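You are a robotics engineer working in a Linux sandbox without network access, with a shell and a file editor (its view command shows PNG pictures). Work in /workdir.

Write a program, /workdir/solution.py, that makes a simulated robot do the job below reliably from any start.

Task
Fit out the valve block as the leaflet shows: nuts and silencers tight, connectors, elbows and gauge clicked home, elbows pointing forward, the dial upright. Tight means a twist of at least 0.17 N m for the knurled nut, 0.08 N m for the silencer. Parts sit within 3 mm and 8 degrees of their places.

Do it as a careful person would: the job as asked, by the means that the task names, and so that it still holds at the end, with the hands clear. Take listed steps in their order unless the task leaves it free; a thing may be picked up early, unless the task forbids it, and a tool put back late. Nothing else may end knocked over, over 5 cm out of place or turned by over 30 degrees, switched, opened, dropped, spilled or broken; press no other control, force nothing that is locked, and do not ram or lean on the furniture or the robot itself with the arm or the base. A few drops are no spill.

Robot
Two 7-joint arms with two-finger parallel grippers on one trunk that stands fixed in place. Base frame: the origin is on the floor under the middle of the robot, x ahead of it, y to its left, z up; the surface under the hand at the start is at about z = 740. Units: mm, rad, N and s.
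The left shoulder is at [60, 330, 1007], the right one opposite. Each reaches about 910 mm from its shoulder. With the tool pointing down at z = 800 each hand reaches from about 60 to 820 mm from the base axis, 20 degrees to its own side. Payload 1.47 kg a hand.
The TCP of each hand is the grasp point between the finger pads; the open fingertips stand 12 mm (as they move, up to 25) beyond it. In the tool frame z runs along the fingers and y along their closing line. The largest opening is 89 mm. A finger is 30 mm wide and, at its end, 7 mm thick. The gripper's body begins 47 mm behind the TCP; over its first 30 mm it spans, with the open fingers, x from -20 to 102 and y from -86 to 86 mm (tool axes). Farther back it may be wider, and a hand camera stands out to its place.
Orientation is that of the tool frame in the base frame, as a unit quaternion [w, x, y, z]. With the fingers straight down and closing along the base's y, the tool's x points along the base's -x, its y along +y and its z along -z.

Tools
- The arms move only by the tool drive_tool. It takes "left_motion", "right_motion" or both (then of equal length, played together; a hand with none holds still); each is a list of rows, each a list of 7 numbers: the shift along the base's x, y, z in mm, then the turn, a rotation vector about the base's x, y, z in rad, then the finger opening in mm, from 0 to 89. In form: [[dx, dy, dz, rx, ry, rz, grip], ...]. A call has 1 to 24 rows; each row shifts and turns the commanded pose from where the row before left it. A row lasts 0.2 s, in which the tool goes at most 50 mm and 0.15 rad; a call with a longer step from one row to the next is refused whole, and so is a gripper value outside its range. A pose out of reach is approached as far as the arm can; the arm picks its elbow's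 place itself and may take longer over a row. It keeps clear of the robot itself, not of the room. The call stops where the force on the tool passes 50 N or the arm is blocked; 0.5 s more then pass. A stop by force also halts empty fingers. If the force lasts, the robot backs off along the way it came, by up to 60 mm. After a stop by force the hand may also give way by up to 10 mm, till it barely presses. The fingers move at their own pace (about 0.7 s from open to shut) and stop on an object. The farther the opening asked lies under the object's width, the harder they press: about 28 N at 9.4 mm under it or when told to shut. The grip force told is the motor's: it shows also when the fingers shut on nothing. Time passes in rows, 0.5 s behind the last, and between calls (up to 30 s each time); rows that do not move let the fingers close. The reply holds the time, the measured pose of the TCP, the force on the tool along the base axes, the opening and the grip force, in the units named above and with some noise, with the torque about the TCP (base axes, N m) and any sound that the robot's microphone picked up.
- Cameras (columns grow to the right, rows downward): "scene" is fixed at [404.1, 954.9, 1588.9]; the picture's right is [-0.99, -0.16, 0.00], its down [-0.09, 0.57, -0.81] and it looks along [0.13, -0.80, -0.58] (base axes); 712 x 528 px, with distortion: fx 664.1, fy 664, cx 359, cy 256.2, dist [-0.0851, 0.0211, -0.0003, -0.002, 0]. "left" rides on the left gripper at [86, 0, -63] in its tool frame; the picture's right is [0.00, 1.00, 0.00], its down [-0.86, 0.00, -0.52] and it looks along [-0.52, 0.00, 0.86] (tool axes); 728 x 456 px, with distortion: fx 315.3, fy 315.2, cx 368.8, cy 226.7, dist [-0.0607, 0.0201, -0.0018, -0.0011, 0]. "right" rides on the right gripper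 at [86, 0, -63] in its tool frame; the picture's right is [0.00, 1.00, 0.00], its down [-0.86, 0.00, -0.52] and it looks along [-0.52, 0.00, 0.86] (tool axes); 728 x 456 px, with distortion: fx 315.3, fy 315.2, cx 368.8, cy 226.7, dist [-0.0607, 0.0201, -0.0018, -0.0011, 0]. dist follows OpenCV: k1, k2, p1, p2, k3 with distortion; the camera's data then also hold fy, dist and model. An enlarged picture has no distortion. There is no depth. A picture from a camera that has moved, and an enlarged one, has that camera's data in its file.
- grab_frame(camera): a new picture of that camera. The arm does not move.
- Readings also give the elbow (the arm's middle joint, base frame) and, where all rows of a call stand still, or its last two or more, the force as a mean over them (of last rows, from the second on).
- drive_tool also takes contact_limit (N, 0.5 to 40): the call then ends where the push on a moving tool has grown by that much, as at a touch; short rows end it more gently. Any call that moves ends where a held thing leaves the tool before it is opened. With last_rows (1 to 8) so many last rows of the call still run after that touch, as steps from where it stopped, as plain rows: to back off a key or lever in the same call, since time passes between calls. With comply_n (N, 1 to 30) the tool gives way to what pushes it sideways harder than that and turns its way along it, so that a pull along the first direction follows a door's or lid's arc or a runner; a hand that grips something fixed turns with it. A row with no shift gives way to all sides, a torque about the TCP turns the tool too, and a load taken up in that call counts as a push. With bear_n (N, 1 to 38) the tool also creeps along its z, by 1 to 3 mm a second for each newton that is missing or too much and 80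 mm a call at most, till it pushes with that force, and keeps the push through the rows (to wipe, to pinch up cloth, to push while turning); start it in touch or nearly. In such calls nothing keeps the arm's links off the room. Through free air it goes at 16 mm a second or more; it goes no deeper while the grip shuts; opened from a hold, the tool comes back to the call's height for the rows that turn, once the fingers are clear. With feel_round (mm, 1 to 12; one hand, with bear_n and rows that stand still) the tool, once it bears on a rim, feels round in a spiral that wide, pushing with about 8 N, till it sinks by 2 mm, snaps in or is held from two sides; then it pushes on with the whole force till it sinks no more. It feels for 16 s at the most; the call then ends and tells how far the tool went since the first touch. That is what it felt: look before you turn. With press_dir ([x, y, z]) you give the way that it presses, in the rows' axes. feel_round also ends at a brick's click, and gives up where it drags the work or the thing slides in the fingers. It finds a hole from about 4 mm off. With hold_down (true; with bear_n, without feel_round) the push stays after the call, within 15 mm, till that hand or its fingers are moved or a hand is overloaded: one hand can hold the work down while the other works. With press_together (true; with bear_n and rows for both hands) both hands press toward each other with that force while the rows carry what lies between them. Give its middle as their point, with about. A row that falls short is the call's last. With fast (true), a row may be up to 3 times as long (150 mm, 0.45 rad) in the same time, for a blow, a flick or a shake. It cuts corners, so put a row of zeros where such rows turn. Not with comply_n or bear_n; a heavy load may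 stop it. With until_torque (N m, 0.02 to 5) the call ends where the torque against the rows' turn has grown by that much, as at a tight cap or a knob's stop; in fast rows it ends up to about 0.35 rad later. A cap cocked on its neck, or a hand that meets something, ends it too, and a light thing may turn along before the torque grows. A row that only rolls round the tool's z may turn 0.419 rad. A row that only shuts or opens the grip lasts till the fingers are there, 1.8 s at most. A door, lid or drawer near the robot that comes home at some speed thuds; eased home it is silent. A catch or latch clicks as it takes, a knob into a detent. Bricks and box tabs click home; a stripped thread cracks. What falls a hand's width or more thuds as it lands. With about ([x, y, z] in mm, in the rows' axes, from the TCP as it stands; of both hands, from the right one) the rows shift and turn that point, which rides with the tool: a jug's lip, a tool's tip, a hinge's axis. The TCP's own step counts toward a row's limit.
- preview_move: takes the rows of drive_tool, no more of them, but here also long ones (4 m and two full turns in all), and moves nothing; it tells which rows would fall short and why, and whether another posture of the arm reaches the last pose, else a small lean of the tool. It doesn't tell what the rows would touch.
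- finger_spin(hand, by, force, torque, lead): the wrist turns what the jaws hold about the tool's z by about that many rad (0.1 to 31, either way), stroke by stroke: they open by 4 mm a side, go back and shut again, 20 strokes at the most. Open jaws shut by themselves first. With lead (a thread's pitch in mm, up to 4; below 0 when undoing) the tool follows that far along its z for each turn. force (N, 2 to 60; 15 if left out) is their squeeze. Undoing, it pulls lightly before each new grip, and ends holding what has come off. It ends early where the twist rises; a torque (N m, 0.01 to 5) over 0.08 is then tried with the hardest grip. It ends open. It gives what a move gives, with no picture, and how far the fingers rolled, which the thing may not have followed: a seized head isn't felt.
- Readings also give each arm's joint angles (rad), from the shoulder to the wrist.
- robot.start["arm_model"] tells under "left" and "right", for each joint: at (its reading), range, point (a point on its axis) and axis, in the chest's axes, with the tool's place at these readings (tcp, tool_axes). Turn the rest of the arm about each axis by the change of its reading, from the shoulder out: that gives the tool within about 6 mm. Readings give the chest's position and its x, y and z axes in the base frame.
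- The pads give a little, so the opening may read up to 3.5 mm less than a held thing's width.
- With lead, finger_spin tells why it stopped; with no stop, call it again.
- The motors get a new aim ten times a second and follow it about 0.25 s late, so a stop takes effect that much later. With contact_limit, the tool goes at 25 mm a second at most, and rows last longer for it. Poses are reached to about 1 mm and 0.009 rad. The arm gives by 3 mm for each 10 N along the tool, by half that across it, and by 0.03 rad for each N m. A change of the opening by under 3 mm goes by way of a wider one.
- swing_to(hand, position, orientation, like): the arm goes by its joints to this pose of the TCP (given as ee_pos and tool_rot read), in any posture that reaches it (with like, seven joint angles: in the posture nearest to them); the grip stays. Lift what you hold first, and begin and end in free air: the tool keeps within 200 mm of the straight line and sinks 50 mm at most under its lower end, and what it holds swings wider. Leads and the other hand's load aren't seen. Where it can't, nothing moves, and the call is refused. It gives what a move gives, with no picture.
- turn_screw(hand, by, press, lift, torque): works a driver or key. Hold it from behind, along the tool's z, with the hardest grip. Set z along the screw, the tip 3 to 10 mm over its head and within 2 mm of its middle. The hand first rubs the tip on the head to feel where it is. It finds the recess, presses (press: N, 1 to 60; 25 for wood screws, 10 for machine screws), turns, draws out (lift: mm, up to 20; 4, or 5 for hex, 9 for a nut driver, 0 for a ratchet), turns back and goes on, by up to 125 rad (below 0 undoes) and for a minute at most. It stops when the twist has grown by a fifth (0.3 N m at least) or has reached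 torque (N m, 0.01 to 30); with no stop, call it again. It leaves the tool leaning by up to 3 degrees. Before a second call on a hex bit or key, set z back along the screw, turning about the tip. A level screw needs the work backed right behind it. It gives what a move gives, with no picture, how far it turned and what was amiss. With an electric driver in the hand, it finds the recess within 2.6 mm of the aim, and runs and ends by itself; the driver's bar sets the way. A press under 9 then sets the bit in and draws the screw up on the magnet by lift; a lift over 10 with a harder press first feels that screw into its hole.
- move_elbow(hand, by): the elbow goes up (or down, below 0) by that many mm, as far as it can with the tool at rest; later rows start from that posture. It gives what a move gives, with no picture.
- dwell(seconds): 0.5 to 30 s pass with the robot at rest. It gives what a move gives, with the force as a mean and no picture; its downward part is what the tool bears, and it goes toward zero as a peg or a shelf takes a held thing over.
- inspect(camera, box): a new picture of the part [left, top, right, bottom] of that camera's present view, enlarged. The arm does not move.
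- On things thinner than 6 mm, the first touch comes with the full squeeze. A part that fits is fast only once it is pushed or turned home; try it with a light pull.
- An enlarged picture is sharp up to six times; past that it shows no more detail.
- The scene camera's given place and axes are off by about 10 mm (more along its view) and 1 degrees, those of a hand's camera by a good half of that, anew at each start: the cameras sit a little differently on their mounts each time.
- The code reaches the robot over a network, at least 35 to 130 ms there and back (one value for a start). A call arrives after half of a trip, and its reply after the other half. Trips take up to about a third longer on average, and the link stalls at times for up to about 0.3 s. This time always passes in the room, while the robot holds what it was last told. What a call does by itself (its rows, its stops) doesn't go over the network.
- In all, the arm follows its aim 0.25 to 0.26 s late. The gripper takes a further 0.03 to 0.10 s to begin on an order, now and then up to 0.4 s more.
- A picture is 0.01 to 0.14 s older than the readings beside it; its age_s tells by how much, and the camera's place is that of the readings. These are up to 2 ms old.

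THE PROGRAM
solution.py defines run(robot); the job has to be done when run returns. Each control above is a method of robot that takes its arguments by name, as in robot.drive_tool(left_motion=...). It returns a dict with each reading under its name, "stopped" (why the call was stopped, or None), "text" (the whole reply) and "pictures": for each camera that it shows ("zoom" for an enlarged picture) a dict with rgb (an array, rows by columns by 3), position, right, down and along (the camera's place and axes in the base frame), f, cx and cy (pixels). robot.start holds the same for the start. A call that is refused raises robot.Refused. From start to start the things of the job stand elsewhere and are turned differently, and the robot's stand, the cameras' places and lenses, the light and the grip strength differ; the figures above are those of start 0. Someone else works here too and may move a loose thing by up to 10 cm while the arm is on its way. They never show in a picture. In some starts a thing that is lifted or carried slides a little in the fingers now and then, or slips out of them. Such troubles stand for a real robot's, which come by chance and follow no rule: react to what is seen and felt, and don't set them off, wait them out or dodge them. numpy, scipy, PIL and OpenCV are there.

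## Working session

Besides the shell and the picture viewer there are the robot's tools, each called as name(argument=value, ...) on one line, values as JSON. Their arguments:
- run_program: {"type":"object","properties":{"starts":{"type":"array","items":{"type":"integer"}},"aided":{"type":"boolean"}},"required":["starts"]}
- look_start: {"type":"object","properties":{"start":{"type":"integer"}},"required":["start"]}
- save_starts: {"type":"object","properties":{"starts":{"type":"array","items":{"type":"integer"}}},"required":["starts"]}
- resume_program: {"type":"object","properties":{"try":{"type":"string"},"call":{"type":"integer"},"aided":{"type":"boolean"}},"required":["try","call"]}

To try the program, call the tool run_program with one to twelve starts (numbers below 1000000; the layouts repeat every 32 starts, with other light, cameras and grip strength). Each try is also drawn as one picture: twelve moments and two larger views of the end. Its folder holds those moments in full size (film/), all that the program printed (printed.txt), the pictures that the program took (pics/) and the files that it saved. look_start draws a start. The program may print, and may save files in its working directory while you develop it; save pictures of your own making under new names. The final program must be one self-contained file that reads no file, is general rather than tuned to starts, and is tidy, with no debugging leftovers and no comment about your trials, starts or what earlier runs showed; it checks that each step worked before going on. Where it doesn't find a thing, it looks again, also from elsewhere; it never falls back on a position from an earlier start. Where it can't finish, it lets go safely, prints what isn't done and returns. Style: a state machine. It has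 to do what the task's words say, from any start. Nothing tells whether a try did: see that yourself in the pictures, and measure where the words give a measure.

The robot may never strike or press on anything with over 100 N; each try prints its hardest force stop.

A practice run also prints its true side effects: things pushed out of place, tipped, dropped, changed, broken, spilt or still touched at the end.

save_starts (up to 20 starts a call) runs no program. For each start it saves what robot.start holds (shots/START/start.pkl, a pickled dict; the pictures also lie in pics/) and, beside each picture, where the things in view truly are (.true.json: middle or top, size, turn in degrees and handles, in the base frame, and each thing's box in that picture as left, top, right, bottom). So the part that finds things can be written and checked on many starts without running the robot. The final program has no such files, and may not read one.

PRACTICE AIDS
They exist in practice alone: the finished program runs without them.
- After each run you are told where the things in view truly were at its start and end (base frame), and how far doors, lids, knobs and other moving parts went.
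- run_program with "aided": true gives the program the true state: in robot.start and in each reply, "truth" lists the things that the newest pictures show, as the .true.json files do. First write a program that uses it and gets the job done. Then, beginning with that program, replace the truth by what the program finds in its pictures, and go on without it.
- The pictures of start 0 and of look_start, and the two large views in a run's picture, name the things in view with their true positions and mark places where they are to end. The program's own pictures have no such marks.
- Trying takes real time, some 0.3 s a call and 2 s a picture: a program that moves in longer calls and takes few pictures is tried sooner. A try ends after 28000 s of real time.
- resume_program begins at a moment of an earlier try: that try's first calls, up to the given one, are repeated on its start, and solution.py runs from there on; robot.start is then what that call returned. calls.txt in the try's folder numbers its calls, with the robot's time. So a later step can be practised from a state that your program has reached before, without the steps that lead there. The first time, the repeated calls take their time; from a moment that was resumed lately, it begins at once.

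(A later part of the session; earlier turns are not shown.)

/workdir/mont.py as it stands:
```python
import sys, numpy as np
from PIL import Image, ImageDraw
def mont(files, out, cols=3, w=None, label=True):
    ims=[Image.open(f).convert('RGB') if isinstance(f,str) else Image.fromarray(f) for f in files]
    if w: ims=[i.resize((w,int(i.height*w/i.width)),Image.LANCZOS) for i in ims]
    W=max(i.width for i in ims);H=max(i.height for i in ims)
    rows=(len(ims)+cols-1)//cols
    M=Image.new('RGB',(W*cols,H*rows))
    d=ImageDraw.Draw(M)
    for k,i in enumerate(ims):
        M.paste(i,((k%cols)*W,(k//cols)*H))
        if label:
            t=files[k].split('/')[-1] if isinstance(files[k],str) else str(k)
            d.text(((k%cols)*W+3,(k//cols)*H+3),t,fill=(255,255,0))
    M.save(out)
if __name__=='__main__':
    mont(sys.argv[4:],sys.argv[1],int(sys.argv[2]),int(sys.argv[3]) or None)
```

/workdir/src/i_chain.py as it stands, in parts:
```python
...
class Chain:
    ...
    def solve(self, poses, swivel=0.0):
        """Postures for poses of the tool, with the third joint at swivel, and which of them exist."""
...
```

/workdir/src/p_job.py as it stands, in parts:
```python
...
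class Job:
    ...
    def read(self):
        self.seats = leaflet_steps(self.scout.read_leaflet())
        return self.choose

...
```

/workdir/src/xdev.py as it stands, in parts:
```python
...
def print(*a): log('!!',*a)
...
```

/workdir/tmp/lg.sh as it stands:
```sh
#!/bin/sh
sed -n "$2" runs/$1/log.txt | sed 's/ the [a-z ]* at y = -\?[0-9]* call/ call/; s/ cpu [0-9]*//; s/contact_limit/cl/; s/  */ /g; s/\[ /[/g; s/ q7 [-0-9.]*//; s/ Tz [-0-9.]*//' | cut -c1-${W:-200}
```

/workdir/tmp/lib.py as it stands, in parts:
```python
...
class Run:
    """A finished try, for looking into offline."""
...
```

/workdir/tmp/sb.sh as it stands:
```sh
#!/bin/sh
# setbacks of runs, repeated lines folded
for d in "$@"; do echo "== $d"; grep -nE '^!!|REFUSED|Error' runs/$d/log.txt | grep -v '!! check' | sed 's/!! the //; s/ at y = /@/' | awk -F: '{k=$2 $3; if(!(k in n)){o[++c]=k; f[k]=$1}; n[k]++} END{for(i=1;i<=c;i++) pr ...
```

run_program(starts=[2,5,10,7,4,6])

```text
start 2: the program ran to its end; ended at 2101 s after 859 calls; force stops 0; side effects: none; picture: runs/018_start2/film.png
truly, at the start (base frame, mm): solenoid coil middle [451.0, 294.0, 757.0], turned -52.0 degrees; solenoid coil middle [575.0, 15.0, 757.0], turned 61.0 degrees; solenoid coil middle [681.0, 168.0, 757.0], turned 9.0 degrees; solenoid coil middle [250.0, 138.0, 757.0], turned -65.0 degrees; knurled nut middle [595.0, -290.0, 746.0], turned -83.0 degrees; coil connector middle [571.0, -332.0, 754.0], turned 82.0 degrees; blue elbow middle [243.0, -100.0, 747.0], turned 54.0 degrees; knurled nut middle [397.0, -74.0, 746.0], turned -56.0 degrees; coil connector middle [485.0, -363.0, 758.0], turned -96.0 degrees; red elbow middle [560.0, -87.0, 747.0], turned -22.0 degrees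; knurled nut middle [386.0, -142.0, 746.0], turned 108.0 degrees; coil connector middle [353.0, -339.0, 758.0], turned -23.0 degrees; blue elbow middle [386.0, 150.0, 751.0], turned -61.0 degrees; knurled nut middle [242.0, -190.0, 746.0], turned 125.0 degrees; coil connector middle [543.0, -151.0, 754.0], turned 85.0 degrees; red elbow middle [402.0, -456.0, 750.0], turned 76.0 degrees
truly, at the end (base frame, mm): solenoid coil middle [485.0, -9.0, 787.0], turned -90.0 degrees; solenoid coil middle [485.0, -171.0, 787.0], turned -90.0 degrees; solenoid coil middle [485.0, -63.0, 787.0], turned -90.0 degrees; solenoid coil middle [485.0, -117.0, 787.0], turned -90.0 degrees; knurled nut middle [498.0, -171.0, 810.0], turned 163.0 degrees; coil connector middle [469.0, -63.0, 797.0], turned 1.0 degrees; blue elbow middle [428.0, -9.0, 778.0], turned -91.0 degrees; knurled nut middle [498.0, -9.0, 810.0], turned -63.0 degrees; coil connector middle [469.0, -171.0, 797.0], turned -89.0 degrees; red elbow middle [428.0, -63.0, 778.0], turned -90.0 degrees; knurled nut middle [498.0, -63.0, 810.0], turned 157.0 degrees; coil connector middle [469.0, -117.0, 797.0], turned 0.0 degrees; blue elbow middle [428.0, -117.0, 778.0], turned -89.0 degrees; knurled nut middle [498.0, -117.0, 810.0], turned -76.0 degrees; coil connector middle [469.0, -9.0, 797.0], turned -89.0 degrees; red elbow middle [428.0, -171.0, 778.0], turned -89.0 degrees
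t 2101 cpu 88 calls 859 effort {'blue elbow81': 5, 'red elbow27': 3, 'red elbow-81': 16, '': 7} left []

start 5: the program ran to its end; ended at 2113 s after 877 calls; force stops 0; side effects: none; picture: runs/018_start5/film.png
truly, at the start (base frame, mm): solenoid coil middle [577.0, 200.0, 761.0], turned -123.0 degrees; solenoid coil middle [471.0, 307.0, 757.0], turned -94.0 degrees; solenoid coil middle [383.0, -50.0, 757.0], turned 169.0 degrees; solenoid coil middle [378.0, 148.0, 757.0], turned -15.0 degrees; knurled nut middle [777.0, -438.0, 746.0], turned 119.0 degrees; coil connector middle [537.0, -186.0, 754.0], turned -19.0 degrees; blue elbow middle [589.0, -264.0, 747.0], turned -132.0 degrees; knurled nut middle [523.0, 7.0, 746.0], turned 167.0 degrees; coil connector middle [401.0, -336.0, 754.0], turned 39.0 degrees; red elbow middle [490.0, 217.0, 751.0], turned -108.0 degrees; knurled nut middle [677.0, -313.0, 750.0], turned -156.0 degrees; coil connector middle [438.0, -448.0, 754.0], turned -175.0 degrees; blue elbow middle [581.0, -318.0, 751.0], turned 123.0 degrees; knurled nut middle [574.0, -460.0, 746.0], turned -157.0 degrees; coil connector middle [398.0, -200.0, 754.0], turned 27.0 degrees; red elbow middle [714.0, 96.0, 747.0], turned -26.0 degrees
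truly, at the end (base frame, mm): solenoid coil middle [635.0, -63.0, 787.0], turned -90.0 degrees; solenoid coil middle [635.0, -9.0, 787.0], turned -90.0 degrees; solenoid coil middle [635.0, -171.0, 787.0], turned -90.0 degrees; solenoid coil middle [635.0, -117.0, 787.0], turned -90.0 degrees; knurled nut middle [648.0, -117.0, 810.0], turned 142.0 degrees; coil connector middle [619.0, -9.0, 797.0], turned 0.0 degrees; blue elbow middle [578.0, -9.0, 778.0], turned -91.0 degrees; knurled nut middle [648.0, -9.0, 810.0], turned -180.0 degrees; coil connector middle [618.0, -117.0, 797.0], turned 91.0 degrees; red elbow middle [578.0, -63.0, 778.0], turned -91.0 degrees; knurled nut middle [648.0, -63.0, 810.0], turned -136.0 degrees; coil connector middle [619.0, -171.0, 797.0], turned 90.0 degrees; blue elbow middle [578.0, -117.0, 778.0], turned -91.0 degrees; knurled nut middle [648.0, -171.0, 810.0], turned 88.0 degrees; coil connector middle [619.0, -63.0, 797.0], turned 90.0 degrees; red elbow middle [578.0, -171.0, 778.0], turned -91.0 degrees
t 2113 cpu 70 calls 877 effort {'coil-81': 4, 'blue elbow81': 3, 'red elbow27': 3, 'blue elbow-27': 3, 'red elbow-81': 3, 'gauge130': 5} left []

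start 10: the program ran to its end; ended at 2121 s after 891 calls; force stops 0; side effects: none; picture: runs/018_start10/film.png
truly, at the start (base frame, mm): solenoid coil middle [424.0, 132.0, 757.0], turned -93.0 degrees; solenoid coil middle [731.0, 19.0, 757.0], turned 15.0 degrees; solenoid coil middle [778.0, 190.0, 757.0], turned -86.0 degrees; solenoid coil middle [563.0, 194.0, 761.0], turned 161.0 degrees; knurled nut middle [378.0, -191.0, 746.0], turned 59.0 degrees; coil connector middle [557.0, -442.0, 754.0], turned 53.0 degrees; blue elbow middle [644.0, 81.0, 748.0], turned -169.0 degrees; knurled nut middle [734.0, -143.0, 746.0], turned -73.0 degrees; coil connector middle [743.0, -292.0, 754.0], turned 104.0 degrees; red elbow middle [449.0, -399.0, 757.0], turned 163.0 degrees; knurled nut middle [404.0, -51.0, 746.0], turned 34.0 degrees; coil connector middle [696.0, -221.0, 754.0], turned 173.0 degrees; blue elbow middle [380.0, 59.0, 747.0], turned -179.0 degrees; knurled nut middle [642.0, -440.0, 746.0], turned 82.0 degrees; coil connector middle [736.0, -54.0, 754.0], turned 20.0 degrees; red elbow middle [529.0, -88.0, 747.0], turned -141.0 degrees
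truly, at the end (base frame, mm): solenoid coil middle [635.0, -117.0, 787.0], turned -90.0 degrees; solenoid coil middle [635.0, -171.0, 787.0], turned -90.0 degrees; solenoid coil middle [635.0, -8.0, 787.0], turned -90.0 degrees; solenoid coil middle [635.0, -62.0, 787.0], turned -90.0 degrees; knurled nut middle [648.0, -117.0, 810.0], turned -31.0 degrees; coil connector middle [619.0, -171.0, 797.0], turned 0.0 degrees; blue elbow middle [578.0, -9.0, 778.0], turned -89.0 degrees; knurled nut middle [648.0, -63.0, 810.0], turned 10.0 degrees; coil connector middle [619.0, -117.0, 797.0], turned 0.0 degrees; red elbow middle [578.0, -171.0, 778.0], turned -89.0 degrees; knurled nut middle [648.0, -9.0, 810.0], turned -3.0 degrees; coil connector middle [619.0, -62.0, 797.0], turned 0.0 degrees; blue elbow middle [578.0, -117.0, 778.0], turned -90.0 degrees; knurled nut middle [648.0, -171.0, 810.0], turned 19.0 degrees; coil connector middle [619.0, -8.0, 797.0], turned 0.0 degrees; red elbow middle [578.0, -63.0, 778.0], turned -90.0 degrees
t 2121 cpu 70 calls 891 effort {'blue elbow81': 4, 'red elbow27': 4, 'red elbow-81': 3, 'gauge130': 5} left []

start 7: the program ran to its end; ended at 2050 s after 837 calls; force stops 0; side effects: none; picture: runs/018_start7/film.png
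truly, at the start (base frame, mm): solenoid coil middle [546.0, -150.0, 757.0], turned 152.0 degrees; solenoid coil middle [388.0, -3.0, 757.0], turned 45.0 degrees; solenoid coil middle [415.0, 68.0, 757.0], turned -109.0 degrees; solenoid coil middle [498.0, 186.0, 757.0], turned -100.0 degrees; knurled nut middle [763.0, -234.0, 746.0], turned -1.0 degrees; coil connector middle [396.0, -514.0, 754.0], turned 162.0 degrees; blue elbow middle [660.0, -21.0, 757.0], turned 51.0 degrees; knurled nut middle [720.0, -403.0, 746.0], turned 29.0 degrees; coil connector middle [719.0, -561.0, 754.0], turned 179.0 degrees; red elbow middle [731.0, -24.0, 747.0], turned -95.0 degrees; knurled nut middle [477.0, -563.0, 746.0], turned 43.0 degrees; coil connector middle [551.0, -281.0, 754.0], turned 94.0 degrees; blue elbow middle [534.0, -58.0, 747.0], turned 147.0 degrees; knurled nut middle [733.0, -186.0, 746.0], turned -10.0 degrees; coil connector middle [611.0, -555.0, 754.0], turned -71.0 degrees; red elbow middle [548.0, -530.0, 751.0], turned 110.0 degrees
truly, at the end (base frame, mm): solenoid coil middle [635.0, -271.0, 787.0], turned -90.0 degrees; solenoid coil middle [635.0, -217.0, 787.0], turned -90.0 degrees; solenoid coil middle [635.0, -163.0, 787.0], turned -89.0 degrees; solenoid coil middle [635.0, -109.0, 787.0], turned -90.0 degrees; knurled nut middle [648.0, -163.0, 810.0], turned 89.0 degrees; coil connector middle [618.0, -163.0, 797.0], turned -178.0 degrees; blue elbow middle [578.0, -109.0, 778.0], turned -91.0 degrees; knurled nut middle [648.0, -217.0, 810.0], turned 17.0 degrees; coil connector middle [618.0, -271.0, 797.0], turned 90.0 degrees; red elbow middle [578.0, -163.0, 779.0], turned -91.0 degrees; knurled nut middle [648.0,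 -271.0, 810.0], turned -63.0 degrees; coil connector middle [618.0, -109.0, 797.0], turned 90.0 degrees; blue elbow middle [578.0, -217.0, 778.0], turned -89.0 degrees; knurled nut middle [648.0, -109.0, 810.0], turned -168.0 degrees; coil connector middle [619.0, -217.0, 797.0], turned 179.0 degrees; red elbow middle [578.0, -271.0, 778.0], turned -89.0 degrees
t 2050 cpu 63 calls 837 effort {'blue elbow81': 4, 'red elbow27': 3, 'blue elbow-27': 3, 'red elbow-81': 3} left []

start 4: the program ran to its end; ended at 2108 s after 852 calls; force stops 0; side effects: none; picture: runs/018_start4/film.png
truly, at the start (base frame, mm): solenoid coil middle [450.0, 10.0, 757.0], turned -10.0 degrees; solenoid coil middle [600.0, -54.0, 757.0], turned 161.0 degrees; solenoid coil middle [675.0, 191.0, 757.0], turned -74.0 degrees; solenoid coil middle [600.0, 230.0, 757.0], turned 180.0 degrees; knurled nut middle [469.0, -424.0, 746.0], turned 167.0 degrees; coil connector middle [721.0, -352.0, 754.0], turned -165.0 degrees; blue elbow middle [555.0, 108.0, 751.0], turned -110.0 degrees; knurled nut middle [600.0, -294.0, 746.0], turned -99.0 degrees; coil connector middle [528.0, -459.0, 758.0], turned 112.0 degrees; red elbow middle [767.0, -98.0, 747.0], turned 42.0 degrees; knurled nut middle [577.0, -156.0, 746.0], turned 143.0 degrees; coil connector middle [696.0, -543.0, 754.0], turned -7.0 degrees; blue elbow middle [784.0, -206.0, 747.0], turned -58.0 degrees; knurled nut middle [424.0, -362.0, 746.0], turned 177.0 degrees; coil connector middle [461.0, -540.0, 754.0], turned -121.0 degrees; red elbow middle [575.0, -232.0, 747.0], turned 82.0 degrees
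truly, at the end (base frame, mm): solenoid coil middle [685.0, -217.0, 787.0], turned -90.0 degrees; solenoid coil middle [685.0, -271.0, 787.0], turned -90.0 degrees; solenoid coil middle [685.0, -163.0, 787.0], turned -91.0 degrees; solenoid coil middle [685.0, -109.0, 787.0], turned -90.0 degrees; knurled nut middle [698.0, -271.0, 810.0], turned -140.0 degrees; coil connector middle [669.0, -109.0, 797.0], turned 90.0 degrees; blue elbow middle [628.0, -109.0, 778.0], turned -89.0 degrees; knurled nut middle [698.0, -163.0, 810.0], turned -93.0 degrees; coil connector middle [669.0, -163.0, 797.0], turned -91.0 degrees; red elbow middle [628.0, -163.0, 778.0], turned -89.0 degrees; knurled nut middle [698.0, -109.0, 810.0], turned -19.0 degrees; coil connector middle [669.0, -271.0, 797.0], turned -91.0 degrees; blue elbow middle [628.0, -217.0, 778.0], turned -90.0 degrees; knurled nut middle [698.0, -217.0, 810.0], turned -151.0 degrees; coil connector middle [669.0, -217.0, 797.0], turned 179.0 degrees; red elbow middle [628.0, -271.0, 778.0], turned -89.0 degrees
t 2108 cpu 66 calls 852 effort {'coil81': 3, 'blue elbow81': 5, 'red elbow27': 3, 'blue elbow-27': 3, 'red elbow-81': 3} left []

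start 6: the program ran to its end; ended at 1919 s after 770 calls; force stops 0; side effects: none; picture: runs/018_start6/film.png
truly, at the start (base frame, mm): solenoid coil middle [522.0, 258.0, 757.0], turned 28.0 degrees; solenoid coil middle [471.0, 168.0, 761.0], turned 86.0 degrees; solenoid coil middle [375.0, 225.0, 757.0], turned 154.0 degrees; solenoid coil middle [429.0, -122.0, 757.0], turned 35.0 degrees; knurled nut middle [598.0, -136.0, 746.0], turned -18.0 degrees; coil connector middle [600.0, -269.0, 754.0], turned 105.0 degrees; blue elbow middle [620.0, -35.0, 747.0], turned -12.0 degrees; knurled nut middle [303.0, -413.0, 746.0], turned 21.0 degrees; coil connector middle [321.0, -309.0, 754.0], turned 92.0 degrees; red elbow middle [302.0, -151.0, 747.0], turned -101.0 degrees; knurled nut middle [551.0, -503.0, 746.0], turned 80.0 degrees; coil connector middle [287.0, -350.0, 754.0], turned 102.0 degrees; blue elbow middle [550.0, 149.0, 751.0], turned 66.0 degrees; knurled nut middle [638.0, -403.0, 746.0], turned 88.0 degrees; coil connector middle [439.0, -298.0, 754.0], turned 16.0 degrees; red elbow middle [295.0, -249.0, 747.0], turned -28.0 degrees
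truly, at the end (base frame, mm): solenoid coil middle [534.0, -58.0, 787.0], turned -90.0 degrees; solenoid coil middle [534.0, -166.0, 787.0], turned -90.0 degrees; solenoid coil middle [535.0, -113.0, 787.0], turned -91.0 degrees; solenoid coil middle [534.0, -221.0, 787.0], turned -90.0 degrees; knurled nut middle [548.0, -59.0, 810.0], turned -14.0 degrees; coil connector middle [518.0, -58.0, 797.0], turned -90.0 degrees; blue elbow middle [478.0, -167.0, 778.0], turned -90.0 degrees; knurled nut middle [548.0, -167.0, 810.0], turned -78.0 degrees; coil connector middle [518.0, -166.0, 797.0], turned 89.0 degrees; red elbow middle [478.0, -113.0, 778.0], turned -90.0 degrees; knurled nut middle [548.0, -221.0, 810.0], turned 28.0 degrees; coil connector middle [518.0, -221.0, 797.0], turned 89.0 degrees; blue elbow middle [478.0, -59.0, 778.0], turned -91.0 degrees; knurled nut middle [548.0, -113.0, 810.0], turned -137.0 degrees; coil connector middle [518.0, -113.0, 797.0], turned -1.0 degrees; red elbow middle [478.0, -221.0, 778.0], turned -91.0 degrees
t 1919 cpu 59 calls 770 effort {'nut-27': 5, 'blue elbow81': 3, 'blue elbow-27': 3, 'red elbow-81': 3} left []
```

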